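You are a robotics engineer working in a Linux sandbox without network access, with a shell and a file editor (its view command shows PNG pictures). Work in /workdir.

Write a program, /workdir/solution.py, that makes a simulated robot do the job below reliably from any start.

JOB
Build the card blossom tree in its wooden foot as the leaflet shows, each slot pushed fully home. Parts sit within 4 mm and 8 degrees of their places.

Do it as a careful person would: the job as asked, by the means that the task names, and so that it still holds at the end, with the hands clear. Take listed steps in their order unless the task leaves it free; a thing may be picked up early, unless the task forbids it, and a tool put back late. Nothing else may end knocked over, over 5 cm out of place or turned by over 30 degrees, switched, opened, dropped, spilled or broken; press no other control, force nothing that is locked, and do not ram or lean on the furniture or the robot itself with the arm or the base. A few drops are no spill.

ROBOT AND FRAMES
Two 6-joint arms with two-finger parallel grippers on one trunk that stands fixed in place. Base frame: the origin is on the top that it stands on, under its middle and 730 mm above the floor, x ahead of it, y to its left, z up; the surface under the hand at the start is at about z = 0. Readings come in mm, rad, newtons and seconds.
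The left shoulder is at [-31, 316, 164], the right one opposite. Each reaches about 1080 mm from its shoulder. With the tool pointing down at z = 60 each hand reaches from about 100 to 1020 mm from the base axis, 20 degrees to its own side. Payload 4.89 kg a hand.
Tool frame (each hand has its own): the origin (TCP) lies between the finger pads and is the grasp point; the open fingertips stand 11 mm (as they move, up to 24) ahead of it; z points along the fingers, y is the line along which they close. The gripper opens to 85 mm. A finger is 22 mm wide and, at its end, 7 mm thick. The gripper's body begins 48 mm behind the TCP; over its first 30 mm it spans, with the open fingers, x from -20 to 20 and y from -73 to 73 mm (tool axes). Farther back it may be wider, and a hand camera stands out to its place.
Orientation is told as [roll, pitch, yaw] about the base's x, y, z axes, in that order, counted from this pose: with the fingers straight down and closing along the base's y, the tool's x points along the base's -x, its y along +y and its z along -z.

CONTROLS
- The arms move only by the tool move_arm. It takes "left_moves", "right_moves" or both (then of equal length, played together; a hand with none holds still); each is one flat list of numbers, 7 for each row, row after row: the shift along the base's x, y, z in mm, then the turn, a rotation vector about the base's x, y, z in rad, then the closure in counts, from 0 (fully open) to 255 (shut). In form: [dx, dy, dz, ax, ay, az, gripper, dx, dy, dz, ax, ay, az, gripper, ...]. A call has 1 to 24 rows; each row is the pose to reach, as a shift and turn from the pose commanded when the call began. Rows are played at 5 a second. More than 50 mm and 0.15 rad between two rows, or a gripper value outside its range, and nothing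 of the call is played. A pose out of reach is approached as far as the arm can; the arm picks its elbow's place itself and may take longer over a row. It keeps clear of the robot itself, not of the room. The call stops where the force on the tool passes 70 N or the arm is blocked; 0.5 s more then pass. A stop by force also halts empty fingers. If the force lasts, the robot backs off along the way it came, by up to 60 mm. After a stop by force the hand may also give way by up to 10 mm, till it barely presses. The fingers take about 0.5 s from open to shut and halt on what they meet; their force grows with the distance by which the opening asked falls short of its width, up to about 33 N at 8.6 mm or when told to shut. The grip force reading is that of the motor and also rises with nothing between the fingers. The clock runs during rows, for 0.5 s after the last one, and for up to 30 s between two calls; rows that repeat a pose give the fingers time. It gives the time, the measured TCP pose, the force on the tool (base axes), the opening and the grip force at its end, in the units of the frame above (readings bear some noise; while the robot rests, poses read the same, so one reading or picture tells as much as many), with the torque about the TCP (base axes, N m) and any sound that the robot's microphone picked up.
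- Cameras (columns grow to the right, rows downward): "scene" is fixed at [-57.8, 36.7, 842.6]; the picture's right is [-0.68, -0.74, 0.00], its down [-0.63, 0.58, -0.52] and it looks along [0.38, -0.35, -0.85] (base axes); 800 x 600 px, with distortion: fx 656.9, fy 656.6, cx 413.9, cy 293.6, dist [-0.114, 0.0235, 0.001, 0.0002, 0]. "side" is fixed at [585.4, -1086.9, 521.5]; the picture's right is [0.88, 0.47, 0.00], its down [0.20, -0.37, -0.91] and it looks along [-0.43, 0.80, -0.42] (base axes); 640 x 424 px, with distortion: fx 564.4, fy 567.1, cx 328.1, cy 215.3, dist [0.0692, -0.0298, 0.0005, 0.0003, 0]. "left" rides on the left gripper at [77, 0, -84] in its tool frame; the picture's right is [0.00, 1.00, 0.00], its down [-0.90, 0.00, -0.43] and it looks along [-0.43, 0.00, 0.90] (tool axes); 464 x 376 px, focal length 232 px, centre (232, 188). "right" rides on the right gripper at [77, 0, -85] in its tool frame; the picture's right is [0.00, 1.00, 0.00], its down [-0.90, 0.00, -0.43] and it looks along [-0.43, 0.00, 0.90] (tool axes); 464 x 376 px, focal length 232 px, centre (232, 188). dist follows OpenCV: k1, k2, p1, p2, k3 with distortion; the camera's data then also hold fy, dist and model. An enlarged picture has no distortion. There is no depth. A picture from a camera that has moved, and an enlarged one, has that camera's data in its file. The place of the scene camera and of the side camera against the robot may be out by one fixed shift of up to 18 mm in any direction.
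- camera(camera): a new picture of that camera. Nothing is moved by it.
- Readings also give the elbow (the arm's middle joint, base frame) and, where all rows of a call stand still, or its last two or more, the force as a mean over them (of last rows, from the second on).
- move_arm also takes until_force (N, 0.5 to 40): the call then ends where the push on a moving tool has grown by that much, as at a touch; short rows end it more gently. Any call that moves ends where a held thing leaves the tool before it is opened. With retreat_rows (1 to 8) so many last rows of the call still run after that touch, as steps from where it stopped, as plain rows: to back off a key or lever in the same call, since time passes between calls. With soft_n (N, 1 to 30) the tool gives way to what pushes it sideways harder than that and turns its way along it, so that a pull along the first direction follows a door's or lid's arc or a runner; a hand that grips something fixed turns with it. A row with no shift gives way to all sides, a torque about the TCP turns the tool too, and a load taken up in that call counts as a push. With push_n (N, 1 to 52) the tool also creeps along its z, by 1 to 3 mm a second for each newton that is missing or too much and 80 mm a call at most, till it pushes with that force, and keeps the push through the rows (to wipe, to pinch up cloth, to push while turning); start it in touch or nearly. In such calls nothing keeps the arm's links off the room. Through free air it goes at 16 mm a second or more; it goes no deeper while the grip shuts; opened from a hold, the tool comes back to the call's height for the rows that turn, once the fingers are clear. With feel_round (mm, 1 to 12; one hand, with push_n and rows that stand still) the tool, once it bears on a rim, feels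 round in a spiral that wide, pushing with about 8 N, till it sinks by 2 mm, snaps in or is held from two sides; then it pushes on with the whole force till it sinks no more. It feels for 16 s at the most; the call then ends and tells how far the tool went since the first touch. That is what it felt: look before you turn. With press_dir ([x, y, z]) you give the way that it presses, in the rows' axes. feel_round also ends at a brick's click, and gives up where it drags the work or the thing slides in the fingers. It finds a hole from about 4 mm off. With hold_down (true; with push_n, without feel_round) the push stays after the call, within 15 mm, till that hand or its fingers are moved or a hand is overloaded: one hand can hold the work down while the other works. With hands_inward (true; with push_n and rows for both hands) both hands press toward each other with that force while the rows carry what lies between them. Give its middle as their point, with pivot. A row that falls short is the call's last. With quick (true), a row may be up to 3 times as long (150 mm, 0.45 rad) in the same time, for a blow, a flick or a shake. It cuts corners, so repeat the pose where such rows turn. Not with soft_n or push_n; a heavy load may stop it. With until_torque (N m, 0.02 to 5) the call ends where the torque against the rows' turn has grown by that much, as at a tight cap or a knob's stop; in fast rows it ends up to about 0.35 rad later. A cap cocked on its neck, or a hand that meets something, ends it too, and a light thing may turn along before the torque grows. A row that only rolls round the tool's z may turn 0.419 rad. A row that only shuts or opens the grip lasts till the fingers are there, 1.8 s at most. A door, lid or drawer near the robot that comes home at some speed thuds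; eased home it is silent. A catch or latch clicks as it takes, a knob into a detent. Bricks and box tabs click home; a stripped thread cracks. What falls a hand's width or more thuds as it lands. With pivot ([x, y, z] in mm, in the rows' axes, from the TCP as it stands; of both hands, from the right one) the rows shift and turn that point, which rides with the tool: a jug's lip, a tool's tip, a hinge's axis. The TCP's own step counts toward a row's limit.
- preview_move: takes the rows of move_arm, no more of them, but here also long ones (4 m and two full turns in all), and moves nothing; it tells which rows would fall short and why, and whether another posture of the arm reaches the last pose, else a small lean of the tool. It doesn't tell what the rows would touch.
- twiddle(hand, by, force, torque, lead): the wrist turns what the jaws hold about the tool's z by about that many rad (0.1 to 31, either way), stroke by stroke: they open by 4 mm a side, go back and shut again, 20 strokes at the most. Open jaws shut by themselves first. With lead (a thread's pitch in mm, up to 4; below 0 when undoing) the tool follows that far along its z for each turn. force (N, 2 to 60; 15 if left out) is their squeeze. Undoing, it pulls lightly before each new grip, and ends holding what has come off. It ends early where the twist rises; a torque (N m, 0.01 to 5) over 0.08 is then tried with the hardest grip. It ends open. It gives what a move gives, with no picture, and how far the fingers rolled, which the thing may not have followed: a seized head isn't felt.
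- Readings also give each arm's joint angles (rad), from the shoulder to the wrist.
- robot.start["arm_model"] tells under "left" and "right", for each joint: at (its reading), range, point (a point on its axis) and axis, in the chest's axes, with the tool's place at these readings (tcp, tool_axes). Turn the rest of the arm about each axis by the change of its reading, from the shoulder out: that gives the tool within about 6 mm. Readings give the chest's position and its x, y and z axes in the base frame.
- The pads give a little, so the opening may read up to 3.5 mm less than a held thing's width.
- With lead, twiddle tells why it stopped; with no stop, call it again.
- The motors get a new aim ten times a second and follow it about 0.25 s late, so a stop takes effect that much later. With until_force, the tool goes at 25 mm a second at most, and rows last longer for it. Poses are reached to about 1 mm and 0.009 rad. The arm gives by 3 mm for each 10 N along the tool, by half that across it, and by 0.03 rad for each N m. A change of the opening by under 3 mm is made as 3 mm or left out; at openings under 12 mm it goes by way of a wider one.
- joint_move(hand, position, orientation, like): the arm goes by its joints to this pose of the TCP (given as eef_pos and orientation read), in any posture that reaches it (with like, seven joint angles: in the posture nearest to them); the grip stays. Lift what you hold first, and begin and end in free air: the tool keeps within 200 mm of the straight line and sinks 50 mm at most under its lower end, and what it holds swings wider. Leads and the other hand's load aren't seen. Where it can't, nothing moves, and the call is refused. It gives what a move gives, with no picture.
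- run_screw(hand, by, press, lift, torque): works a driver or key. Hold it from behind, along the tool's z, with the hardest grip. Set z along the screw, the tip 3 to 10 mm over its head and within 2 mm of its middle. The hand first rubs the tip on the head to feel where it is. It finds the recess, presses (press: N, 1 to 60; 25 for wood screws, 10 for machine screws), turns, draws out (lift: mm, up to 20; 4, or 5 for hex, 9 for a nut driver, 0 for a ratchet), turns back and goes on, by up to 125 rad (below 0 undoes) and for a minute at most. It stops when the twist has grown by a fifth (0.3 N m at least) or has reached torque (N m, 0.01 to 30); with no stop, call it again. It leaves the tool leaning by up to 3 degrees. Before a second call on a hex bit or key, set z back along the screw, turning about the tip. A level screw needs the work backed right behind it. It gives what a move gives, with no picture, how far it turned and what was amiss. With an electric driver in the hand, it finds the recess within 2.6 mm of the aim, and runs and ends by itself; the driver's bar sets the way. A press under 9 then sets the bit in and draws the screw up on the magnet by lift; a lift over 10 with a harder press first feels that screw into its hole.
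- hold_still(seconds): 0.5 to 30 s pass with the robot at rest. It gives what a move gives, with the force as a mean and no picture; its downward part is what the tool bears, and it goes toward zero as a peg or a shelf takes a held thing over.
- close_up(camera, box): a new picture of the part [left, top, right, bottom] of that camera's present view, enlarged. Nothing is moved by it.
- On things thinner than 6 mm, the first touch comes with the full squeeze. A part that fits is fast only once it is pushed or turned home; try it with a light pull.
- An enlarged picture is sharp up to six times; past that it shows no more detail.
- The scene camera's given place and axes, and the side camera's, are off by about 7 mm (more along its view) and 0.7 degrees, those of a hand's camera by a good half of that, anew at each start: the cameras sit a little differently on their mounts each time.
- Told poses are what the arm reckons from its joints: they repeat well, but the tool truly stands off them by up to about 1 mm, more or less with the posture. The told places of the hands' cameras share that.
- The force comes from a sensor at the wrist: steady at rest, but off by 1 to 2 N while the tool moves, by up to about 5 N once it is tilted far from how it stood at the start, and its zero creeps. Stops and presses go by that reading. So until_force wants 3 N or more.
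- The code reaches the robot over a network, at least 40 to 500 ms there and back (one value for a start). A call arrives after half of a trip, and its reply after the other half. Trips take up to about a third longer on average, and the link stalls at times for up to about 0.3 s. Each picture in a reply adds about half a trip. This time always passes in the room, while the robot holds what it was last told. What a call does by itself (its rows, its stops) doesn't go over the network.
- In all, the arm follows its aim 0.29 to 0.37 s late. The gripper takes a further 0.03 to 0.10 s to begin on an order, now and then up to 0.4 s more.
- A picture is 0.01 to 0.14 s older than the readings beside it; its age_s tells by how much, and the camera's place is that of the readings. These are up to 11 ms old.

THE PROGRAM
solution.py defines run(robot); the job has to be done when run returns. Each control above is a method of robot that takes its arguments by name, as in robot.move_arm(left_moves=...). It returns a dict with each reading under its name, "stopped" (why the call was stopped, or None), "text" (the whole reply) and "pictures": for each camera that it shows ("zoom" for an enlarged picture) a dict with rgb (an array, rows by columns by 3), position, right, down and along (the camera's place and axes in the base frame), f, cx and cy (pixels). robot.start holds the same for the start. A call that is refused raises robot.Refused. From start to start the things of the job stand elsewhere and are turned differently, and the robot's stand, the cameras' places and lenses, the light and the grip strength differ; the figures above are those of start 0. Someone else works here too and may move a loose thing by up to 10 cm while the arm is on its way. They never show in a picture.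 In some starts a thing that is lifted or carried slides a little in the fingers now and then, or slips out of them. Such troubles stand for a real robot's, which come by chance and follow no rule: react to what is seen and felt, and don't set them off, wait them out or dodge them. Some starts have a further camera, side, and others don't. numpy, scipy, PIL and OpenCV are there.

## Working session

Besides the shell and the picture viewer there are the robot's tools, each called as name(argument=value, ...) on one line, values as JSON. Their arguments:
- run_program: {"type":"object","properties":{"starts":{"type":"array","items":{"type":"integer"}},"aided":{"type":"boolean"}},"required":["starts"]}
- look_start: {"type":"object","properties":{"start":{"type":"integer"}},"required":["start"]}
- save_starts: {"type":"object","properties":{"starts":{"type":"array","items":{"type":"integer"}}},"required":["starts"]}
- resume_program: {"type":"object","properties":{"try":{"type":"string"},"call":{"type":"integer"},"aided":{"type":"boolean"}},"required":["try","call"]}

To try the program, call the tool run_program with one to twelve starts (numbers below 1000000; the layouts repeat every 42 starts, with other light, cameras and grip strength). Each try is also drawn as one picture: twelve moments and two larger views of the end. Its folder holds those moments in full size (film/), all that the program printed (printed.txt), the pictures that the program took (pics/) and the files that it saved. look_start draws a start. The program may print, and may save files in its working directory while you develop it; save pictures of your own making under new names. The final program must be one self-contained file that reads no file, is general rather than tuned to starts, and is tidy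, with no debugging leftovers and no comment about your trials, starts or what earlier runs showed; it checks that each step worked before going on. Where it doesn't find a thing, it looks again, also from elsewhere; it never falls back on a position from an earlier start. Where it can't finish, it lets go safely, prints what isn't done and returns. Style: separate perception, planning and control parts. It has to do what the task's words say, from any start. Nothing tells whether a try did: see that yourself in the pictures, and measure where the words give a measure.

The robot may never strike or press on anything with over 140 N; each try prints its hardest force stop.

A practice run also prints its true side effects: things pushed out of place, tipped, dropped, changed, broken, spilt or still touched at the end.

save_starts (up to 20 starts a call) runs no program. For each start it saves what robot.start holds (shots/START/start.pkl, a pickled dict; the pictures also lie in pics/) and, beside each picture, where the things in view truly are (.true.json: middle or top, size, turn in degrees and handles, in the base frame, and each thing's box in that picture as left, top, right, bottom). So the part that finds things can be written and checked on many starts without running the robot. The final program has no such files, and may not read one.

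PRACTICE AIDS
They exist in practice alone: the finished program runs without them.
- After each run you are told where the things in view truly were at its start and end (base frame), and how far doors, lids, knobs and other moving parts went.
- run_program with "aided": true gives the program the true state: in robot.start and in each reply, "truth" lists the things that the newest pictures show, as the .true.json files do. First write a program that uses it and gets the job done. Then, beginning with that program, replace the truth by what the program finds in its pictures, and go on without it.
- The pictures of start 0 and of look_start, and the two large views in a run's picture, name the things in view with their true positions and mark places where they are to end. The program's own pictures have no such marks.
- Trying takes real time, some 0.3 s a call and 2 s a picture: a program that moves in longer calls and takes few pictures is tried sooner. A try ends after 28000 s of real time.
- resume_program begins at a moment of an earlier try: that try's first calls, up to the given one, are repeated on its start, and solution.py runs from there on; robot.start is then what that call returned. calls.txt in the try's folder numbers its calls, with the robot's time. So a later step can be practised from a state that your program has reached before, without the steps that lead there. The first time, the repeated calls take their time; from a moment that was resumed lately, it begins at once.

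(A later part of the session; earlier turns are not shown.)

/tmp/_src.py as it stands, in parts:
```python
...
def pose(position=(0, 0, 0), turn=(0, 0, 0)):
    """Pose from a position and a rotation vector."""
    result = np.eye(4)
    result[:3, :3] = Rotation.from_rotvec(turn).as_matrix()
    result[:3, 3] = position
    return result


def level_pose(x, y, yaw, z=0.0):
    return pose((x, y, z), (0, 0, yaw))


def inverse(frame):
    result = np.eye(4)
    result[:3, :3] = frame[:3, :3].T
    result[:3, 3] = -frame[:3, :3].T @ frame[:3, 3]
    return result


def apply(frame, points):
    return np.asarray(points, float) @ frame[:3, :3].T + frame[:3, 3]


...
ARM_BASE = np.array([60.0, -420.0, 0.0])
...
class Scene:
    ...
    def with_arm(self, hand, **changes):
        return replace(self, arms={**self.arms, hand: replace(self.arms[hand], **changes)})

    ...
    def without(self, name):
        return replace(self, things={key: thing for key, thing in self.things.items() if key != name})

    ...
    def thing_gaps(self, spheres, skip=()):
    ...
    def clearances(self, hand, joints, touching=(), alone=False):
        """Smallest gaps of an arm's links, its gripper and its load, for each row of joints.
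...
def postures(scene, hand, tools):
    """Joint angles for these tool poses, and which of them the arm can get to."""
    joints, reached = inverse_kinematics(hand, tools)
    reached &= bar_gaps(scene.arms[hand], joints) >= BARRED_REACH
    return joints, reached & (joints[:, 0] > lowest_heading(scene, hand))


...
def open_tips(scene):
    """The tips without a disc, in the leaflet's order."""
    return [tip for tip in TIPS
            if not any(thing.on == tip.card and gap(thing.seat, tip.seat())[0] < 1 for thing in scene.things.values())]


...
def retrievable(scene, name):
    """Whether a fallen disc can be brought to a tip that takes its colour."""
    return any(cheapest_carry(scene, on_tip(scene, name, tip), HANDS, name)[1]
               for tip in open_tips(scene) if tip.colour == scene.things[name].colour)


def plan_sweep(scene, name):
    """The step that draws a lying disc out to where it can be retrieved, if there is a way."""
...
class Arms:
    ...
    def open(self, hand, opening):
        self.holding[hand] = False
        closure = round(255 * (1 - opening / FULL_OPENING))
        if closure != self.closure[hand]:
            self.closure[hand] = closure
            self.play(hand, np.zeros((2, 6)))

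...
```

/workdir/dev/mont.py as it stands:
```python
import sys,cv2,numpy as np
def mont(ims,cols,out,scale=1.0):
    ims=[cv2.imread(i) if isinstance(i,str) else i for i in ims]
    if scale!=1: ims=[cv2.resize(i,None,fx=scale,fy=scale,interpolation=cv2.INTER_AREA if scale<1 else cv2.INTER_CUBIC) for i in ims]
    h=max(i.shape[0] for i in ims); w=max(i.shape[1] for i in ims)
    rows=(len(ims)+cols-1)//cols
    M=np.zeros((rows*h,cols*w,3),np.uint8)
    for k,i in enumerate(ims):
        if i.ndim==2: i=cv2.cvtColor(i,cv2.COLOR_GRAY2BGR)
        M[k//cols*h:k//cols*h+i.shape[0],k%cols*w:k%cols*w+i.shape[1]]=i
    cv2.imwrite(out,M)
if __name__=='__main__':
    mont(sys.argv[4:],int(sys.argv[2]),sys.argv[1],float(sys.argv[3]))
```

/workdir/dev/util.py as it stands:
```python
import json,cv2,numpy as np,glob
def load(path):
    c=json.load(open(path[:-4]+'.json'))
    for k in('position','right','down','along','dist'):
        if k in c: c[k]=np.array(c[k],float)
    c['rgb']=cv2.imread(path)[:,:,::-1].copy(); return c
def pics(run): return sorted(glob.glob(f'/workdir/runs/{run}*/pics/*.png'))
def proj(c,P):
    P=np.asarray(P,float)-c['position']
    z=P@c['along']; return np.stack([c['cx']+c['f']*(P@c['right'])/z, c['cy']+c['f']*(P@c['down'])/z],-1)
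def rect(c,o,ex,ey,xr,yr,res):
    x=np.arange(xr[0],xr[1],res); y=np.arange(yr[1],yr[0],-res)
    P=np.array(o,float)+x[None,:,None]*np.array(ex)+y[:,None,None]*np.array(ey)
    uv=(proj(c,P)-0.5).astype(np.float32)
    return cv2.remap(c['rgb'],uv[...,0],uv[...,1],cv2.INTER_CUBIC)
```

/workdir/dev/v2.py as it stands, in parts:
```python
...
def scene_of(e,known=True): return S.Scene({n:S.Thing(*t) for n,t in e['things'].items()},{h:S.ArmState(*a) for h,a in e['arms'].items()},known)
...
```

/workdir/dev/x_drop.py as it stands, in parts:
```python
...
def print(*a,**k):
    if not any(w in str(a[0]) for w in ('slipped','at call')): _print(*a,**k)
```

```bash
cd /workdir/dev; cat v2.py; sed -n 1,281p src/50_edges.py
```

```text
import sys; sys.path.insert(0,'/workdir/dev')
from common import *
from util import load
from mont import mont
import numpy as np,cv2
np.set_printoptions(precision=2,suppress=True,linewidth=200)
S=load_src('[1-7]*.py')
def scene_of(e,known=True): return S.Scene({n:S.Thing(*t) for n,t in e['things'].items()},{h:S.ArmState(*a) for h,a in e['arms'].items()},known)
def log(run):
    L=pickle.load(open(f'/workdir/runs/{run}/log.pkl','rb')); F=sorted((p for p in glob.glob(f'/workdir/runs/{run}/pics/*.png') if '/000_' not in p),key=lambda p:int(os.path.basename(p).split('_')[0]))
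    if len(F)!=len(L): print('pictures',len(F),'log',len(L))
    for e,p in zip(L,F): e['path']=p
    return L
def moves(run): return pickle.load(open(f'/workdir/runs/{run}/moves.pkl','rb'))
def pic(run,e):
    p=e['path']; c=load(p); P=S.Picture(c,e['hand'],scene_of(e)); P.rgb=c['rgb']; P.path=p; return P
def overlay(pic,camera,things,names=None,scale=2,spread=0.8):
    im=cv2.resize(pic.rgb[:,:,::-1],None,fx=scale,fy=scale,interpolation=cv2.INTER_CUBIC)
    for n in names or things:
        t=things[n]; m=pic.visible_edges(camera,things,n)
        if not m.any(): continue
        P=S.apply(t.pose,t.shape.edges.points[m]); T=t.shape.edges.tangents[m]@t.pose[:3,:3].T
        px,runs,d=pic.project(camera,P,T); nr=S.unit(runs[:,::-1]*(1,-1)); off,su=pic.edge_offsets(px,nr,np.full(len(px),spread))
        for p,s in zip(px,su):
            cv2.circle(im,tuple(np.round(((p+0.5)*scale-0.5)*16).astype(int).tolist()),int(8*scale),(0,255,0) if s>0.5 else (0,0,255),-1,cv2.LINE_AA,4)
    return im
def show_moves(run,a,b):
    for m in moves(run):
        if a<=m['n']<=b:
            h='left' if 'left_moves' in m['kw'] else 'right' if 'right_moves' in m['kw'] else None; r=m['r']
            if h: print(m['n'],h[0],'<'.join(x for x in m['by'] if x not in('play','follow'))[:38],m['kw'][h+'_moves'][0][:3],m['kw'][h+'_moves'][1],r[h+'_eef_pos'],r[h+'_contact_force'],r[h+'_width'],(r['stopped'] or '')[:30])


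# ======================================================================================
# Perception: matching the edges of known shapes to pictures
# ======================================================================================

COLOUR_AXES = np.array([[1 / 3, 1 / 3, 1 / 3], [1.0, -1.0, 0.0], [0.4, 0.4, -0.8]], np.float32).T
DIRECTIONS = 8
FIRM = 1e-4
CAMERA_SLACK = np.array([0.4, 0.4, 0.4, 0.0015, 0.0015, 0.0015])
MOUNT_ERROR = np.array([4.0, 4.0, 4.0, 0.008, 0.008, 0.008])
ON_TABLE = np.array([30.0, 30.0, FIRM, FIRM, FIRM, 0.3])
ON_ITS_FACE = np.array([30.0, FIRM, 30.0, FIRM, 0.5, FIRM])
CARD_PLAY = np.array([0.5, 0.3, 0.1, 0.015, 0.002, 0.007])
DISC_PLAY = np.array([0.5, 0.5, 0.2, 0.02, 0.005, 0.01])
EDGE_NOISE = 1.2
SEARCH_STEP = np.array([12.0, 12.0, 0.13])


class Picture:
    """A picture from a hand's camera, with the robot as it stood then."""

    def __init__(self, data, hand, scene):
        self.hand = hand
        self.told = np.eye(4)
        self.told[:3] = np.c_[data["right"], data["down"], data["along"], data["position"]]
        self.focal, self.centre = data["f"], np.array([data["cx"], data["cy"]]) - 0.5
        self.colours = cv2.GaussianBlur(np.log(data["rgb"].astype(np.float32) + 12) @ COLOUR_AXES, (0, 0), 0.7)
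        self.size = np.array(self.colours.shape[1::-1])
        self.slopes = [cv2.Sobel(self.colours, -1, *order, scale=1 / 8) for order in ((1, 0), (0, 1))]
        self.grain = np.median(np.linalg.norm(np.dstack(self.slopes), axis=-1))
        self.robot = np.concatenate([MAST_SPHERES] + [scene.arm_spheres(arm, shell_only=True) for arm in HANDS])

    def project(self, camera, points, tangents):
        """Pixels of edge points, the edges' directions there in pixels per mm, and the points' depths."""
        local, along = apply(inverse(camera), points), tangents @ camera[:3, :3]
        depth = np.maximum(local[..., 2:], 1.0)
        flat = local[..., :2] / depth
        return flat * self.focal + self.centre, (along[..., :2] - flat * along[..., 2:]) * self.focal / depth, depth

    def contains(self, pixels, border=3):
        return ((pixels > border) & (pixels < self.size - 1 - border)).all(-1)

    def unhidden(self, camera, things, name, points):
        """Which points of a thing neither the robot nor any thing hides."""
        eye = camera[:3, 3]
        clear = self.contains(self.project(camera, points, points)[0]) & ~spheres_hide(self.robot, eye, points)
        for other, thing in things.items():
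            into = inverse(thing.pose)
            margin = -0.7 if other in (name, things[name].on) else 0.3
            clear[clear] = ~thing.shape.hides(apply(into, eye), apply(into, points[clear]), margin)
        return clear

    def visible_edges(self, camera, things, name):
        """Which edge points of a thing should show."""
        thing = things[name]
        edges = thing.shape.edges
        facing = (edges.faces * unit(apply(inverse(thing.pose), camera[:3, 3]) - edges.points)[:, None]).sum(-1)
        shown = (facing.max(1) > 0.04) & (edges.creases | (facing.min(1) <= 0.04))
        shown[shown] = self.unhidden(camera, things, name, apply(thing.pose, edges.points[shown]))
        return shown

    def edge_offsets(self, pixels, normals, spreads):
        """How far along its normal each expected edge is found, and how sure that is (0 to 1)."""
        reach = int(min(2.5 * spreads.max(), 30)) + 2
        steps = np.arange(-reach, reach + 1)
        tangents = normals @ np.array([[0, 1], [-1, 0]])
        lines = pixels[:, None] + steps[:, None] * normals[:, None]
        taps = [(lines + shift * tangents[:, None]).astype(np.float32) for shift in (-1.5, 0, 1.5)]
        slopes = np.stack([sum(cv2.remap(slope, tap, None, cv2.INTER_LINEAR) for tap in taps) / 3
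                           for slope in self.slopes], axis=-1)
        across, along = (np.linalg.norm((slopes * way[:, None, None]).sum(-1), axis=-1) for way in (normals, tangents))
        before, middle, behind = across[:, :-2], across[:, 1:-1], across[:, 2:]
        peaks = (middle > before) & (middle >= behind) & (middle > 1.5 * along[:, 1:-1])
        offsets = steps[1:-1] + peaks * 0.5 * (behind - before) / np.maximum(2 * middle - before - behind, 1e-9)
        strengths = peaks * middle ** 4 / (middle ** 4 + (2 * self.grain) ** 4)
        masses = strengths * np.exp(-0.5 * (offsets / spreads[:, None]) ** 2)
        total = masses.sum(1)
        return (masses * offsets).sum(1) / np.maximum(total, 1e-9), total / (total + 0.25)

    def directed_edges(self):
        """For each of several directions, a map of the edges that run that way."""
        x, y = self.slopes
        doubled = cv2.GaussianBlur(np.dstack([(y * y - x * x).sum(-1), -2 * (x * y).sum(-1)]), (0, 0), 1.0)
        power = np.linalg.norm(doubled, axis=-1)
        angles = 2 * np.pi * np.arange(DIRECTIONS) / DIRECTIONS
        aligned = np.maximum(unit(doubled) @ np.array([np.cos(angles), np.sin(angles)], np.float32), 0) ** 2
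        return aligned * (power / (power + (3 * self.grain) ** 2))[..., None]

    def discount(self, camera, things, earlier_pictures):
        """Leaves the edges of known things out of searches, and all that an earlier picture from this place shows."""
        points = np.concatenate([apply(thing.pose, thing.shape.edges.points) for thing in things])
        pixels = self.project(camera, points, points)[0]
        known = np.zeros_like(self.directed_edges)
        known[tuple(np.round(pixels[self.contains(pixels, 0)]).astype(int).T[::-1])] = 1
        known = cv2.dilate(known, np.ones((7, 7)))
        for earlier in earlier_pictures:
            distance, angle = gap(self.told, earlier.told)
            if distance < 5 and angle < 0.02 and self.focal == earlier.focal:
                known += cv2.dilate(earlier.directed_edges, np.ones((3, 3)))
        self.directed_edges = np.maximum(self.directed_edges - known, 0)

    def votes(self, camera, points, tangents, tolerance):
        """For each set of edge points (n, m, 3): how well edges agree within a tolerance in mm, and the share in view."""
        radius = round(tolerance * self.focal / max(abs(camera[2, 3]), 150))
        near = cv2.dilate(self.directed_edges, cv2.getStructuringElement(cv2.MORPH_ELLIPSE, (2 * radius + 1,) * 2))
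        near -= near.mean(-1, keepdims=True)
        pixels, runs, _ = self.project(camera, points, tangents)
        columns, rows = np.moveaxis(np.clip(pixels + 0.5, 0, self.size - 1).astype(int), -1, 0)
        directions = np.round(np.arctan2(runs[..., 1], runs[..., 0]) * DIRECTIONS / np.pi).astype(int) % DIRECTIONS
        inside = self.contains(pixels)
        return np.array([(near[rows, columns, directions] * inside).mean(-1), inside.mean(-1)])


def spheres_hide(spheres, eye, points):
    """Which points these spheres hide, apart from those around the eye itself."""
    spheres = spheres[np.linalg.norm(spheres[:, :3] - eye, axis=1) > spheres[:, 3] + 15]
    rays, centres = points - eye, spheres[:, :3] - eye
    lengths = np.linalg.norm(rays, axis=1, keepdims=True)
    ahead = rays / lengths @ centres.T
    nearest = np.clip(ahead, 0, lengths)
    return ((centres ** 2).sum(1) - 2 * nearest * ahead + nearest ** 2 < spheres[:, 3] ** 2).any(1)


def twist_of(frame):
    return np.r_[frame[:3, 3], Rotation.from_matrix(frame[:3, :3]).as_rotvec()]


def twist_rows(frame, points, pulls):
    """How edge offsets change as a frame shifts along its own axes and turns about them."""
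    pulls = pulls @ frame[:3, :3]
    return np.c_[pulls, np.cross(apply(inverse(frame), points), pulls)]


def play_of(thing):
    """How far a thing may stand off its due pose, along and about its own axes."""
    if thing.on is None:
        return ON_ITS_FACE if thing.lying else ON_TABLE
    return DISC_PLAY if thing.kind == "disc" else CARD_PLAY


class Fit:
    """Adjusts the poses of things, and the mount of the camera, until their edges lie on those in pictures.

    play tells for each thing to be adjusted how far it may stand off its due pose. Afterwards,
    support tells for each of them the share of its edges that were found, and shown how many
    edge points should have been visible.
    """

    def __init__(self, things, play, pictures, mount, mount_play=np.full(6, FIRM)):
        self.things, self.play, self.pictures = dict(things), play, pictures
        self.first_poses = {name: things[name].pose for name in play}
        self.first_mount = self.mount = mount
        self.mount_play = mount_play
        self.slack = [np.eye(4)] * len(pictures)
        self.support, self.shown = {}, {}

    def camera(self, index):
        return self.pictures[index].told @ self.mount @ self.slack[index]

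    def run(self, spreads):
        """Fits from coarse to fine; each spread tells in mm how far off an edge is expected."""
        for spread in spreads:
            shown = [{name: picture.visible_edges(self.camera(index), self.things, name) for name in self.play}
                     for index, picture in enumerate(self.pictures)]
            for _ in range(3):
                self.improve(shown, spread)
        return self

    def score(self, names):
        """The share of these things' edges that were found; it counts for less where few are in view."""
        return sum(self.support[name] * self.shown[name] for name in names) / (sum(map(self.shown.get, names)) + 20)

    def carriers(self, name):
        """A thing and those beneath it, as far as they are being adjusted."""
        return [name] + self.carriers(self.things[name].on) if name in self.play else []

    def deviations(self):
        """How far each thing, each picture's camera and the mount stand off their due poses, and how far they may."""
        offsets = []
        for name in self.play:
            thing = self.things[name]
            due = self.things[thing.on].pose @ thing.seat if thing.on in self.things else self.first_poses[name]
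            offsets.append(inverse(due) @ thing.pose)
        offsets += self.slack + [inverse(self.first_mount) @ self.mount]
        allowed = [*self.play.values()] + [CAMERA_SLACK] * len(self.slack) + [self.mount_play]
        return np.concatenate([twist_of(offset) for offset in offsets]), np.concatenate(allowed)

    def measure(self, index, shown, spread):
        """For the edge points in a picture: their things, their offsets, their weights and the rows of the fit."""
        picture, camera, names = self.pictures[index], self.camera(index), list(self.play)
        owners = np.repeat(np.arange(len(names)), [shown[name].sum() for name in names])
        things = [(self.things[name].pose, self.things[name].shape.edges, shown[name]) for name in names]
        points = np.concatenate([apply(frame, edges.points[chosen]) for frame, edges, chosen in things])
        tangents = np.concatenate([edges.tangents[chosen] @ frame[:3, :3].T for frame, edges, chosen in things])
        pixels, runs, depth = picture.project(camera, points, tangents)
        normals, scales = unit(runs[:, ::-1] * (1, -1)), picture.focal / depth
        offsets, sureness = picture.edge_offsets(pixels, normals, np.maximum(spread * scales[:, 0], 0.8))
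        pulls = scales * np.c_[normals, -(normals * (pixels - picture.centre)).sum(1) / picture.focal] @ camera[:3, :3].T
        rows = np.zeros((len(points), len(names) + len(self.pictures) + 1, 6))
        rows[:, -1] = rows[:, len(names) + index] = -twist_rows(camera, points, pulls)
        for number, name in enumerate(names):
            own = owners == number
            for carrier in self.carriers(name):
                rows[own, names.index(carrier)] = twist_rows(self.things[carrier].pose, points[own], pulls[own])
        return owners, offsets, sureness, np.minimum(np.linalg.norm(runs, axis=1), 1), rows.reshape(len(points), -1)

    def improve(self, shown, spread):
        """One step of weighted least squares."""
        deviations, allowed = self.deviations()
        matrix, vector = np.diag(allowed ** -2.0), -deviations / allowed ** 2
        found, expected = np.zeros((2, len(self.play)))
        for index, chosen in enumerate(shown):
            if any(mask.any() for mask in chosen.values()):
                owners, offsets, sureness, lengths, rows = self.measure(index, chosen, spread)
                weighted = rows.T * (sureness * lengths / EDGE_NOISE ** 2)
                matrix, vector = matrix + weighted @ rows, vector + weighted @ offsets
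                found += np.bincount(owners, sureness * lengths, len(found))
                expected += np.bincount(owners, lengths, len(found))
        self.support, self.shown = dict(zip(self.play, found / (expected + 1))), dict(zip(self.play, expected))
        twists = allowed * np.linalg.solve(matrix * np.outer(allowed, allowed), vector * allowed)
        changes = [pose(twist[:3], twist[3:]) for twist in twists.reshape(-1, 6)]
        for name, change in zip(self.play, changes):
            self.things = moved_things(self.things, name, self.things[name].pose @ change)
        self.slack = [slack @ change for slack, change in zip(self.slack, changes[len(self.play):])]
        self.mount = self.mount @ changes[-1]


def telling_edges(things, names):
    """Edge points of these things that show from above, and their directions, shuffled, in the first one's frame."""
    points, tangents = [], []
    for name in names:
        edges, frame = things[name].shape.edges, inverse(things[names[0]].pose) @ things[name].pose
        placed = apply(frame, edges.points)
        chosen = edges.creases & (placed[:, 2] > 2 * things[names[0]].shape.half[2] - 1)
        chosen |= (name == "leaflet") & (edges.faces[..., 0].min(1) < -0.5)
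        points.append(placed[chosen][::1 if name == names[0] else 3])
        tangents.append((edges.tangents[chosen] @ frame[:3, :3].T)[::1 if name == names[0] else 3])
    points, tangents = np.concatenate(points), np.concatenate(tangents)
    order = np.random.default_rng(0).permutation(len(points))
    return points[order], tangents[order]


def grid_of_places(low, high):
    """Places (x, y, yaw) between two bounds."""
    return np.stack(np.meshgrid(*map(np.arange, low, high, SEARCH_STEP)), axis=-1).reshape(-1, 3)


def likely_places(views, edges, places):
    """The three best places on and between those of a grid for a thing with these edges.

    A view is a picture and the pose of its camera.
    """
    step = SEARCH_STEP
    neighbours = np.array(list(itertools.product((-1, 0, 1), repeat=3)))
    for level in range(4):
        used = [column[:120 if level else 60] for column in edges]
        scores = np.concatenate([place_scores(views, used, batch, 0.6 * step[0] + 1.5)
                                 for batch in np.array_split(places, len(places) // 12000 + 1)])
        best = distinct(places[np.argsort(-scores)], 1.2 * step if level < 3 else (25, 25, 0.4), 300 >> level)
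        step = step / 2
        places = (best[:, None] + neighbours * step).reshape(-1, 3)
    return best[:3]


def place_scores(views, edges, places, tolerance):
    turns = np.swapaxes(Rotation.from_euler("z", places[:, 2:]).as_matrix(), 1, 2)
    points = edges[0] @ turns + (places * (1, 1, 0))[:, None]
    votes, in_view = sum(picture.votes(camera, points, edges[1] @ turns, tolerance) for picture, camera in views)
    return votes / (in_view + 0.7)


def distinct(places, spacing, count):
    """The first places of a list that do not lie within a spacing of an earlier one."""
    kept = []
    places = places[:40 * count]
    while len(places) and len(kept) < count:
        kept.append(places[0])
        places = places[(np.abs(places - places[0]) > spacing).any(1)]
    return np.array(kept)
```

```bash
cd /workdir/dev; cat src/20_kit.py
```

```text
# ======================================================================================
# The kit
# ======================================================================================

CARDS = ("short", "tall")
RACKS = {"rack5": 5, "rack4": 4}
CARD_THICKNESS = 3.0
SLOT_WIDTH = 3.5
DISC_RADIUS = 25.0
DISC_SLOT_DEPTH = 13.0
TIP_SLOT_DEPTH = 12.0
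FOOT_SLOT_FLOOR = 12.0
STAND_SLOT_FLOOR = 10.0
CROSSING_HEIGHT = 65.3
STAND_OFFSETS = (-35.3, 35.3)
RACK_PITCH = 38.0
RACK_DISC_HEIGHT = 35.0
FACE_UP = pose(turn=(np.pi / 2, 0, 0))
# A disc that falls on the table comes to lie on a face, or to stand on the mouth of its slot.
LYING, STANDING = shifted(FACE_UP, CARD_THICKNESS / 2 * UP), pose((DISC_RADIUS - 0.2) * UP)


@dataclass(frozen=True)
class Edges:
    """Points on the edges of a shape: their direction, and the normals of the two faces that meet there.

    A crease shows whenever one of its faces does; other edges show only against the background.
    """
    points: np.ndarray
    tangents: np.ndarray
    faces: np.ndarray
    creases: np.ndarray

    @classmethod
    def joined(cls, parts):
        return cls(*(np.concatenate(column) for column in zip(*(astuple(part) for part in parts))))

    @classmethod
    def line(cls, a, b, faces, step, crease=True):
        a, b = np.array(a, float), np.array(b, float)
        count = max(1, round(np.linalg.norm(b - a) / step))
        return cls(a + np.outer((np.arange(count) + 0.5) / count, b - a), np.tile(unit(b - a), (count, 1)),
                   np.tile(np.array(faces, float), (count, 1, 1)), np.full(count, crease))


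class Prism:
    """A counter-clockwise outline in the x-z plane of its frame, extruded along y."""

    BORDER = 80

    def __init__(self, outline, thickness=CARD_THICKNESS, step=4.0, marks=()):
        self.outline = np.array(outline, float)
        low, high = self.outline.min(0), self.outline.max(0)
        self.centre = np.insert(low + high, 1, 0) / 2
        self.half = np.insert(high - low, 1, thickness) / 2
        self.radius = np.hypot(np.linalg.norm(self.outline - self.centre[::2], axis=1).max(), thickness / 2)
        self.footprint = np.array([(1, -1, 0), (1, 1, 0), (-1, 1, 0), (-1, -1, 0)]) * self.half
        self.origin = np.floor(low) - self.BORDER
        size = np.ceil(high - low).astype(int) + 2 * self.BORDER
        inside = np.zeros(size[::-1], np.uint8)
        cv2.fillPoly(inside, [np.round((self.outline - self.origin) * 16).astype(np.int32)], 1, shift=4)
        self.field = (cv2.distanceTransform(1 - inside, cv2.DIST_L2, 5)
                      - np.maximum(cv2.distanceTransform(inside, cv2.DIST_L2, 5) - 1, 0))
        self.edges = Edges.joined([*self.edge_lines(step), *marks])

    def edge_lines(self, step):
        corners, side = np.insert(self.outline, 1, 0, axis=1), np.array([0, self.half[1], 0])
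        following = np.roll(corners, -1, axis=0)
        rims = np.cross(unit(side), unit(following - corners))
        for a, b, rim, last_rim in zip(corners, following, rims, np.roll(rims, 1, axis=0)):
            yield Edges.line(a - side, a + side, (last_rim, rim), step, crease=self.half[1] > CARD_THICKNESS)
            for face in (side, -side):
                yield Edges.line(a + face, b + face, (unit(face), rim), step)

    def outline_distance(self, flat_points):
        """Signed distance from the outline, below zero inside."""
        cells = np.round(flat_points - self.origin).astype(int)
        inner = np.clip(cells, 0, np.array(self.field.shape[::-1]) - 1)
        return self.field[inner[..., 1], inner[..., 0]] + np.abs(cells - inner).max(-1)

    def distance(self, points):
        flat = self.outline_distance(points[..., ::2])
        across = np.abs(points[..., 1]) - self.half[1]
        return np.hypot(np.maximum(flat, 0), np.maximum(across, 0)) + np.minimum(np.maximum(flat, across), 0)

    def hides(self, eye, points, margin):
        """Which points the shape, grown by a margin, hides from an eye."""
        rays = eye - points
        rays = np.where(np.abs(rays) < 1e-6, 1e-6, rays)
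        walls = (self.centre + np.outer((-1, 1), self.half + margin)[:, None] - points) / rays
        enter, leave = np.maximum(walls.min(0).max(1), 0), np.minimum(walls.max(0).min(1), 1)
        hidden = enter < leave
        shares = np.linspace(enter[hidden], leave[hidden], 16)[..., None]
        hidden[hidden] = self.outline_distance((points[hidden] + shares * rays[hidden])[..., ::2]).min(0) < margin
        return hidden

    def face(self):
        """Points of the middle plane that lie well within the outline."""
        flat = np.stack(np.meshgrid(*map(np.arange, self.outline.min(0), self.outline.max(0), (6, 6))), axis=-1)
        return np.insert(flat[self.outline_distance(flat) < -4], 1, 0, axis=1)

    def spheres(self):
        """Small spheres (x, y, z, radius) along the outline, for a card or disc that is carried."""
        flat, _ = sample_outline(self.outline, 14.0, trim=2.0)
        return np.c_[flat[:, 0], np.zeros(len(flat)), flat[:, 1], np.full(len(flat), 2.0)]


def block(length, width, height, slots):
    """A wooden block that stands on the origin, with slots in its top, each given by its two ends."""
    marks = []
    for a, b in np.array(slots, float):
        a, b = np.r_[a, height], np.r_[b, height]
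        across = SLOT_WIDTH / 2 * np.cross(UP, unit(b - a))
        marks += [Edges.line(a + side, b + side, (UP, UP), 4.0) for side in (across, -across)]
    outline = [(-length / 2, 0), (length / 2, 0), (length / 2, height), (-length / 2, height)]
    return Prism(outline, width, 6.0, marks)


def rack_offsets(rack):
    return (np.arange(RACKS[rack]) - (RACKS[rack] - 1) / 2) * RACK_PITCH


def mirrored(half):
    return half + [(-x, z) for x, z in reversed(half)]


def tip_notch(x, top):
    """A chamfered slot in a top edge, passed from right to left."""
    floor = top - TIP_SLOT_DEPTH
    return [(x + 3.5, top), (x + 1.7, top - 4), (x + 1.7, floor),
            (x - 1.7, floor), (x - 1.7, top - 4), (x - 3.5, top)]


def disc_outline():
    mouth = np.arcsin(3.5 / DISC_RADIUS)
    rim = [(DISC_RADIUS * np.sin(a), -DISC_RADIUS * np.cos(a)) for a in np.linspace(mouth, np.pi - 0.06, 24)]
    return mirrored([(1.7, DISC_SLOT_DEPTH - DISC_RADIUS), (1.7, 4 - DISC_RADIUS)] + rim)


BRANCHES = ([(33.5, 0), (35, 3), (35, 22), (22, 40), (19, 58), (58, 71.5), (100, 88.5), (118, 105), (118, 125)]
            + tip_notch(105, 125)
            + [(92, 125), (89, 111), (55, 94), (20, 84.5), (20, 97.5), (50, 118.5), (68, 141), (68, 165)]
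            + tip_notch(55, 165) + [(42, 165), (40, 143.5), (16, 124.5)])
SHAPES = {
    "short": Prism(mirrored(BRANCHES + [(15, 130), (3.5, 130), (1.7, 126), (1.7, CROSSING_HEIGHT)])),
    "tall": Prism(mirrored([(1.7, CROSSING_HEIGHT), (1.7, 4), (3.5, 0)] + BRANCHES + [(13, 150), (13, 205)]
                           + tip_notch(0, 205)[:3])),
    "disc": Prism(disc_outline()),
    "foot": block(120, 120, 32, [(4 * end, 35 * end) for end in np.array([(1, 0), (0, 1), (-1, 0), (0, -1)])]),
    "stand": block(90, 106, 30, [((-35, y), (35, y)) for y in STAND_OFFSETS]),
    "rack5": block(65, 188, 24, [((-22, y), (22, y)) for y in rack_offsets("rack5")]),
    "rack4": block(65, 150, 24, [((-22, y), (22, y)) for y in rack_offsets("rack4")]),
    "leaflet": Prism([(-97, 0), (97, 0), (56, 265)], thickness=420, step=15.0),
}


@dataclass(frozen=True)
class Tip:
    """A slotted branch tip: its card, its place on that card and the colour that it takes."""
    card: str
    x: float
    top: float
    colour: str

    def seat(self):
        """Pose of the seated disc in the card's frame."""
        height = self.top - TIP_SLOT_DEPTH + DISC_RADIUS - DISC_SLOT_DEPTH
        return level_pose(self.x, 0, np.pi / 2, height)


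TIPS = ([Tip(card, x, 125, "pink") for card in CARDS for x in (105, -105)]
        + [Tip(card, x, 165, "white") for card in CARDS for x in (55, -55)]
        + [Tip("tall", 0, 205, "yellow")])


def rack_seat(rack, index):
    """Pose of a disc in the frame of its rack."""
    return pose((0, rack_offsets(rack)[index], RACK_DISC_HEIGHT))


def stand_seat(index):
    return pose((0, STAND_OFFSETS[index], STAND_SLOT_FLOOR))


def foot_seat(quarter):
    """Pose of a card in the foot's frame, for each of the four ways to put it in."""
    return level_pose(0, 0, quarter * np.pi / 2, FOOT_SLOT_FLOOR)
```

```bash
cd /workdir/dev; cat mont.py | head -20; ./py <<'E'
ims=[]
for run,pick in (('035_start1',(5,7)),('035_start8',(1,4)),('035_start2',(0,)),('035_start9',(0,2))):
    L=[e for e in log(run) if 'fallen_pose' in e['by']]
    print(run,len(L),[(e['n'],e['hand'][0]) for e in L[:9]])
    for i in pick:
        e=L[i]; P=pic(run,e); im=P.rgb[:,:,::-1].copy(); cv2.putText(im,f"{run[4:]} {e['n']}",(5,20),0,.6,(0,0,255),2); ims.append(cv2.resize(im,(464,376)))
ims+= [ims[0]*0]*(8-len(ims))
cv2.imwrite('/tmp/a.png',np.vstack([np.hstack(ims[:4]),np.hstack(ims[4:])]))
E
```

```text
import sys,cv2,numpy as np
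def mont(ims,cols,out,scale=1.0):
    ims=[cv2.imread(i) if isinstance(i,str) else i for i in ims]
    if scale!=1: ims=[cv2.resize(i,None,fx=scale,fy=scale,interpolation=cv2.INTER_AREA if scale<1 else cv2.INTER_CUBIC) for i in ims]
    h=max(i.shape[0] for i in ims); w=max(i.shape[1] for i in ims)
    rows=(len(ims)+cols-1)//cols
    M=np.zeros((rows*h,cols*w,3),np.uint8)
    for k,i in enumerate(ims):
        if i.ndim==2: i=cv2.cvtColor(i,cv2.COLOR_GRAY2BGR)
        M[k//cols*h:k//cols*h+i.shape[0],k%cols*w:k%cols*w+i.shape[1]]=i
    cv2.imwrite(out,M)
if __name__=='__main__':
    mont(sys.argv[4:],int(sys.argv[2]),sys.argv[1],float(sys.argv[3]))
035_start1 51 [(280, 'l'), (322, 'l'), (328, 'l'), (338, 'r'), (342, 'r'), (375, 'l'), (449, 'l'), (693, 'l'), (697, 'l')]
035_start8 5 [(235, 'l'), (353, 'l'), (357, 'l'), (367, 'r'), (371, 'r')]
035_start2 17 [(342, 'l'), (430, 'l'), (434, 'l'), (444, 'r'), (448, 'r'), (515, 'l'), (519, 'l'), (527, 'r'), (531, 'r')]
035_start9 113 [(265, 'l'), (386, 'l'), (392, 'l'), (404, 'r'), (408, 'r'), (440, 'l'), (446, 'l'), (456, 'r'), (460, 'r')]
```

View /tmp/a.png

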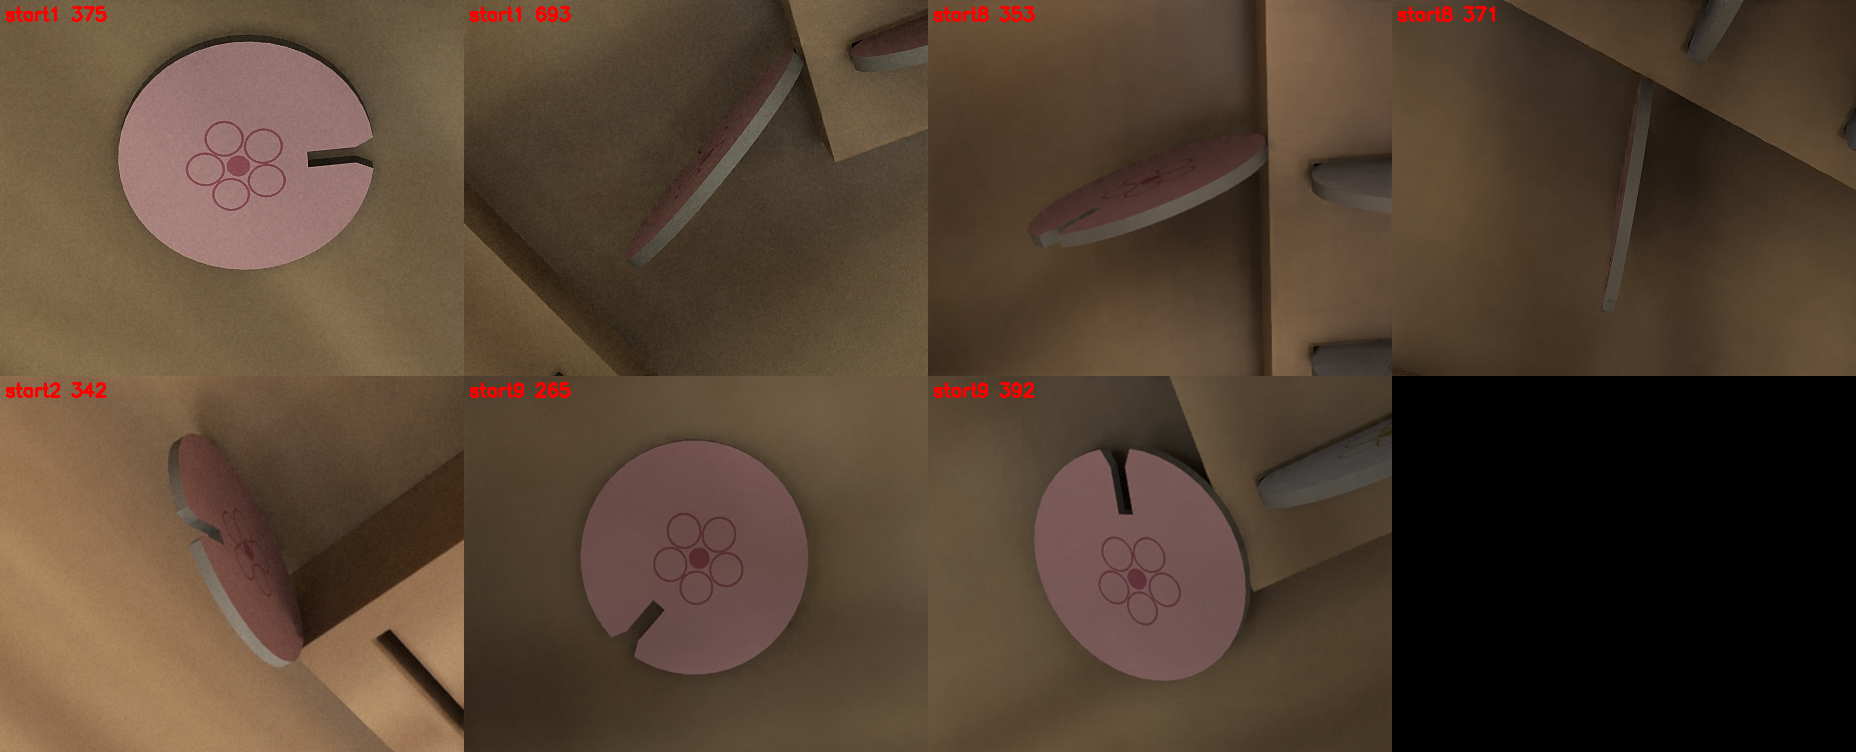

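```bash
cd /workdir/dev; cat src/30_robot.py | sed -n 1,144p | grep -v '^$' | head -130; cat src/10_geometry.py | grep '^def ' 
```

```text
# ======================================================================================
# Model of the robot
# ======================================================================================
ARM_BASE = np.array([60.0, -420.0, 0.0])
SHOULDER_HEIGHT, UPPER_ARM, FOREARM = 164.0, 425.0, 392.0
WRIST_SIDEWAYS, WRIST_FORWARD, TOOL_LENGTH = 134.0, 100.0, 242.0
JOINT_LOW = np.array([-2.9, -1.55, 0.22, -1.05, 0.35, -2.88])
JOINT_HIGH = np.array([2.9, 1.85, 2.78, 4.65, 2.79, 2.88])
LEAST_WRIST_REACH = 75.0
FINGERTIP, FINGER_WIDTH = 24.0, 22.0
TOOL_DOWN = np.diag([-1.0, 1.0, -1.0, 1.0])
CAMERA_MOUNT = np.array([[0, -0.902, -0.4317, 77], [1, 0, 0, 0], [0, -0.4317, 0.902, -84.5], [0, 0, 0, 1]])
CAMERA_FOCAL, CAMERA_SIZE = 232.0, np.array([464, 376])
REST = np.array([2.1, -0.3, 0.9, 0.6, np.pi / 2, 0.0])
MIRROR = {"right": np.array([1.0, 1.0, 1.0]), "left": np.array([1.0, -1.0, 1.0])}
def arm_points(joints):
    """Joint centres and axes of the right arm; the left arm is its mirror image."""
    q = np.atleast_2d(joints).T[:, :, None]
    zero = np.zeros_like(q[0])
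    ahead = np.concatenate([np.cos(q[0]), np.sin(q[0]), zero], axis=1)
    side = np.concatenate([-np.sin(q[0]), np.cos(q[0]), zero], axis=1)
    def leaning(angle):
        return np.sin(angle) * ahead + np.cos(angle) * UP
    pitch = q[1] + q[2] - q[3]
    shoulder = ARM_BASE + SHOULDER_HEIGHT * UP + 0 * ahead
    elbow = shoulder + UPPER_ARM * leaning(q[1])
    wrist = elbow + FOREARM * leaning(q[1] + q[2])
    forward = leaning(pitch + np.pi / 2)
    tool_z = np.cos(q[4]) * side - np.sin(q[4]) * leaning(pitch)
    tool_x = -np.cos(q[5]) * forward - np.sin(q[5]) * np.cross(tool_z, forward)
    return shoulder, elbow, wrist, side, forward, tool_x, tool_z
def forward_kinematics(hand, joints):
    """Tool poses (n, 4, 4) for joint angles (n, 6)."""
    _, _, wrist, side, forward, tool_x, tool_z = arm_points(joints)
    tool = np.tile(np.eye(4), (len(wrist), 1, 1))
    tool[:, :3, 0] = tool_x * MIRROR[hand]
    tool[:, :3, 2] = tool_z * MIRROR[hand]
    tool[:, :3, 1] = np.cross(tool[:, :3, 2], tool[:, :3, 0])
    tool[:, :3, 3] = (wrist + WRIST_SIDEWAYS * side + WRIST_FORWARD * forward + TOOL_LENGTH * tool_z) * MIRROR[hand]
    return tool
def inverse_kinematics(hand, tools):
    """Joint angles (n, 6) in the posture that the arms start in, and which poses are in reach."""
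    tools = np.reshape(tools, (-1, 4, 4))
    tool_x, tool_z, tcp = (tools[:, :3, column] * MIRROR[hand] for column in (0, 2, 3))
    centre = tcp - TOOL_LENGTH * tool_z - ARM_BASE - SHOULDER_HEIGHT * UP
    distance = np.maximum(np.hypot(centre[:, 0], centre[:, 1]), WRIST_SIDEWAYS)
    heading = wrap(np.arctan2(centre[:, 1], centre[:, 0]) - np.arcsin(WRIST_SIDEWAYS / distance))
    ahead = np.c_[np.cos(heading), np.sin(heading), 0 * heading]
    side = np.cross(UP, ahead)
    forward = unit(np.cross(tool_z, side))
    pitch = np.arctan2(-forward[:, 2], (forward * ahead).sum(1))
    wrist = centre - WRIST_FORWARD * forward
    reach, height = (wrist * ahead).sum(1), wrist[:, 2]
    bend = np.arccos(np.clip((reach ** 2 + height ** 2 - UPPER_ARM ** 2 - FOREARM ** 2)
                             / (2 * UPPER_ARM * FOREARM), -1, 1))
    lean = np.arctan2(reach, height) - np.arctan2(FOREARM * np.sin(bend), UPPER_ARM + FOREARM * np.cos(bend))
    joints = np.c_[heading, lean, bend, wrap(lean + bend - pitch - 1.8) + 1.8,
                   np.arccos(np.clip((tool_z * side).sum(1), -1, 1)),
                   np.arctan2(-(tool_x * np.cross(tool_z, forward)).sum(1), -(tool_x * forward).sum(1))]
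    return joints, well_posed(joints)
def well_posed(joints):
    """Which joint angles lie within their ranges and clear of singular postures."""
    lean, bend, wrist = joints[:, 1], joints[:, 2], joints[:, 3]
    reach = (UPPER_ARM * np.sin(lean) + FOREARM * np.sin(lean + bend)
             + WRIST_FORWARD * np.cos(lean + bend - wrist))
    return ((joints >= JOINT_LOW) & (joints <= JOINT_HIGH)).all(1) & (reach >= LEAST_WRIST_REACH)
def sphere_chain(start, end, radius, count):
    """Spheres (..., count, 4) that cover a capsule."""
    start, end = np.asarray(start, float), np.asarray(end, float)
    centres = start[..., None, :] + np.linspace(0, 1, count)[:, None] * (end - start)[..., None, :]
    return np.concatenate([centres, np.full(centres.shape[:-1] + (1,), float(radius))], axis=-1)
def link_spheres(hand, joints):
    """Spheres (n, m, 4) around an arm's visible shell, from the shoulder to the flange."""
    shoulder, elbow, wrist, side, forward, _, tool_z = arm_points(joints)
    knee = wrist + WRIST_SIDEWAYS * side
    neck = knee + WRIST_FORWARD * forward
    spheres = np.concatenate([
        sphere_chain(shoulder + 20 * side, shoulder + 158 * side, 62, 4),
        sphere_chain(shoulder + 138 * side, elbow + 138 * side, 54, 12),
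        sphere_chain(elbow + 27 * side, elbow + 147 * side, 60, 4),
        sphere_chain(elbow + 7 * side, wrist + 7 * side, 44, 12),
        sphere_chain(wrist - 6 * side, knee, 43, 5),
        sphere_chain(knee - 20 * forward, neck, 43, 4),
        sphere_chain(neck - 20 * tool_z, neck + 85 * tool_z, 43, 4)], axis=1)
    spheres[..., :3] *= MIRROR[hand]
    return spheres
UPPER_LINKS, MAIN_LINKS, LOWER_LINKS, NECK_LINKS = slice(0, 16), slice(0, 35), slice(16, None), slice(37, None)
def padded(links):
    """Link spheres grown to where they meet things, which is well outside the shell of the long links."""
    return links + np.outer(np.repeat((18, 0, 31, 0, 26, 2), (1, 3, 12, 4, 12, 13)), (0, 0, 0, 1))
def hand_spheres(opening):
    """Spheres (x, y, z, radius) around the gripper and its camera, in the tool frame."""
    share, half = opening / 85, opening / 2
    back = -13 * share ** 2
    finger = [(x, half + 6, z + back, 6.5) for x in (-5, 5) for z in (18, 8, -2, -12)]
    finger += [(0, half + 11, 6 + back, 6), (0, half + 12, -24 + back, 13),
               (0, 18, -66, 19), (0, 30, -92, 22), (-40, 9, -94, 21), (-40, 9, -114, 21)]
    finger += list(sphere_chain((0, half + 25, -26 + back), (0, 54.5 + 8 * share, -70 - 12 * share), 13, 5))
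    body = [(0, 0, -105, 38), (0, 0, -130, 40), (82, 0, -101, 23), (52, 0, -116, 14)]
    return np.array(finger + [(x, -y, z, r) for x, y, z, r in finger] + body, float)
def pedestal_spheres(hand):
    spheres = np.concatenate([sphere_chain(ARM_BASE, ARM_BASE + 20 * UP, 76, 2),
                              sphere_chain(ARM_BASE + 60 * UP, ARM_BASE + 90 * UP, 66, 2),
                              sphere_chain(ARM_BASE + 128 * UP, ARM_BASE + 168 * UP, 77, 3)])
    return spheres * np.r_[MIRROR[hand], 1]
MAST_SPHERES = np.concatenate([sphere_chain((0, 0, 10), (0, 0, 40), 58, 2),
                               sphere_chain((-75, 0, 105), (0, 0, 90), 42, 3),
                               sphere_chain((15, -15, 103), (67, -15, 103), 17, 4),
                               sphere_chain((15, 15, 103), (67, 15, 103), 17, 4),
                               sphere_chain((-15, 0, 130), (-170, 0, 900), 30, 24),
                               sphere_chain((-170, 0, 880), (-160, 0, 940), 125, 2)])
# The robot keeps its arms out of the first of these spaces, and its grippers out of both.
TRUNK_SPHERES = np.concatenate([sphere_chain((-30, 0, 200), (-50, 0, 305), 57, 3),
                                sphere_chain((-55, 0, 330), (-69, 0, 398), 46, 3)])
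RESERVED_SPHERES = np.concatenate(
    [sphere_chain(ARM_BASE * MIRROR[hand] + low * UP, ARM_BASE * MIRROR[hand] + high * UP, radius, 3)
     for hand in HANDS for low, high, radius in ((0, 85, 102), (150, 183, 81))] + [TRUNK_SPHERES, MAST_SPHERES])
def pose(position=(0, 0, 0), turn=(0, 0, 0)):
def level_pose(x, y, yaw, z=0.0):
def inverse(frame):
def apply(frame, points):
def shifted(frame, shifts):
def yaw_of(frame):
def turn_between(a, b):
def gap(a, b):
def blend(a, b, share):
def wrap(angle, period=2 * np.pi):
def unit(vectors):
def sample_outline(corners, step, trim=0.0):
```

```bash
cd /workdir/dev; cat > /tmp/sw.py <<'E'
import sys; sys.path.insert(0,'/workdir/dev'); from v2 import *
F=pickle.load(open(sys.argv[1],'rb')); bad=[]
for i,(s,name,e) in enumerate(F):
    sc=scene_of(e); t=sc.things[name]; g=sc.thing_gaps(np.array([[*t.pose[:3,3],25.]]),[name])[0]
    foot=sc.things['foot']; loc=S.apply(S.inverse(foot.pose),t.pose[:3,3])
    for c in (S.access,S.plausible_grasps,S.rim_pinches,S.lowest_heading): c.cache_clear()
    if S.retrievable(sc,name): continue
    tight=S.replace(sc,least_room=S.TIGHT_ROOM); t0=time.time()
    if S.plan_sweep(sc,name) or S.plan_sweep(tight,name) or S.retrievable(tight,name): continue
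    bad.append((s,name,e)); print(i,s,t.pose[:2,3].round(),'gap',round(g),'foot',loc[:2].round(),'base',round(np.hypot(*(t.pose[:2,3]-S.ARM_BASE[:2]))),round(time.time()-t0),flush=True)
pickle.dump(bad,open(sys.argv[1]+'.bad','wb')); print(len(F))
E
export OMP_NUM_THREADS=1 OPENBLAS_NUM_THREADS=1; ls /tmp/falls*; timeout 560 python /tmp/sw.py /tmp/falls_a.pkl > /tmp/o1 & timeout 560 python /tmp/sw.py /tmp/falls_b.pkl > /tmp/o2; wait; cat /tmp/o1 /tmp/o2
```

```text
/tmp/falls_a.pkl
/tmp/falls_b.pkl
1 0 [ 242. -257.] gap 1 foot [ 12. 116.] base 244 3
2 0 [ 264. -265.] gap 9 foot [22. 95.] base 256 2
3 0 [ 160. -396.] gap 59 foot [-143.   70.] base 103 1
5 0 [ 397. -311.] gap 3 foot [ 88. -29.] base 354 1
13 2 [ 326. -148.] gap 3 foot [104. 147.] base 381 2
16 2 [  86. -322.] gap 48 foot [-133.  -32.] base 101 1
29 4 [ 325. -245.] gap 28 foot [136.  10.] base 318 1
33 5 [ 377. -267.] gap 23 foot [  10. -111.] base 352 3
36 6 [ 370. -264.] gap 3 foot [-44.  88.] base 347 2
38 6 [ 267. -275.] gap 9 foot [-97.  -2.] base 253 2
41 6 [ 391. -268.] gap 17 foot [-28. 102.] base 364 1
60
10 11 [327. -65.] gap 1 foot [-86.   8.] base 444 3
32 15 [446.  87.] gap 0 foot [-128.  -51.] base 637 2
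33 15 [425.  53.] gap 8 foot [-93. -31.] base 597 2
40 16 [271. -85.] gap 1 foot [-44.  86.] base 396 3
48 18 [374. -49.] gap 6 foot [-34. -96.] base 486 5
49 18 [328. 209.] gap 43 foot [ -61. -357.] base 683 2
53 18 [451. -67.] gap 18 foot [-103.  -58.] base 526 2
55 19 [  25. -100.] gap 15 foot [-100.  -17.] base 322 11
56 19 [ 224. -239.] gap 49 foot [134.  42.] base 244 5
60
```

```bash
cd /workdir/dev; ./py <<'E'
F=pickle.load(open('/tmp/falls_a.pkl.bad','rb'))+pickle.load(open('/tmp/falls_b.pkl.bad','rb'))
for s,name,e in F:
    sc=S.replace(scene_of(e),least_room=S.TIGHT_ROOM); fr=sc.things[name].pose; out=[]
    for leans,offs in (((0,.35,.6,.85),[0]),((1.05,1.2),[0]),((0,.35,.6,.85),[14]),((1.05,1.2),[14])):
        tools=np.array([S.level_pose(*fr[:2,3],yaw,3+S.OFF_TABLE)@S.pose((sg*o,0,0),(0,sg*l,0))@S.pose((-sg*np.sign(l)*11,0,24))@S.TOOL_DOWN for l in leans for sg in (1,-1) for o in offs for yaw in np.arange(24)*np.pi/12])
        n=[]
        for h in S.HANDS:
            q,ok=S.postures(sc,h,tools); g=np.array(sc.without(name).with_arm(h,opening=0.).clearances(h,q[ok],alone=True)) if ok.any() else np.zeros((3,0))
            n.append(int((g.T>=sc.least_room).all(1).sum()))
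        out.append(n)
    print(s,fr[:2,3].round(),out,'tips',sum(t.colour==sc.things[name].colour for t in S.open_tips(sc)),sum(t.on in S.CARDS for t in sc.things.values()))
E
```

```text
0 [ 242. -257.] [[4, 3], [0, 0], [7, 0], [0, 0]] tips 4 4
0 [ 264. -265.] [[0, 0], [0, 0], [4, 3], [0, 0]] tips 3 5
0 [ 160. -396.] [[0, 0], [0, 0], [0, 0], [0, 0]] tips 2 2
0 [ 397. -311.] [[2, 13], [0, 0], [3, 17], [0, 1]] tips 1 3
2 [ 326. -148.] [[87, 58], [0, 0], [77, 41], [0, 0]] tips 1 8
2 [  86. -322.] [[0, 0], [0, 0], [0, 1], [0, 0]] tips 1 3
4 [ 325. -245.] [[2, 3], [0, 0], [7, 4], [0, 0]] tips 1 8
5 [ 377. -267.] [[0, 2], [0, 0], [0, 3], [0, 0]] tips 1 8
6 [ 370. -264.] [[2, 11], [0, 0], [6, 14], [0, 0]] tips 1 8
6 [ 267. -275.] [[2, 1], [0, 0], [6, 0], [0, 0]] tips 1 3
6 [ 391. -268.] [[0, 5], [0, 0], [1, 4], [0, 0]] tips 2 6
11 [327. -65.] [[6, 5], [0, 0], [9, 8], [0, 0]] tips 4 0
15 [446.  87.] [[11, 11], [0, 0], [16, 12], [0, 0]] tips 2 6
15 [425.  53.] [[0, 7], [0, 0], [2, 4], [0, 0]] tips 1 8
16 [271. -85.] [[6, 10], [0, 0], [14, 17], [0, 0]] tips 4 4
18 [374. -49.] [[4, 2], [0, 0], [8, 9], [0, 1]] tips 1 7
18 [328. 209.] [[0, 0], [0, 0], [0, 0], [0, 0]] tips 3 1
18 [451. -67.] [[11, 13], [0, 0], [12, 15], [0, 0]] tips 3 5
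19 [  25. -100.] [[2, 0], [0, 0], [3, 0], [0, 0]] tips 3 5
19 [ 224. -239.] [[65, 2], [7, 2], [71, 2], [5, 1]] tips 1 3
```

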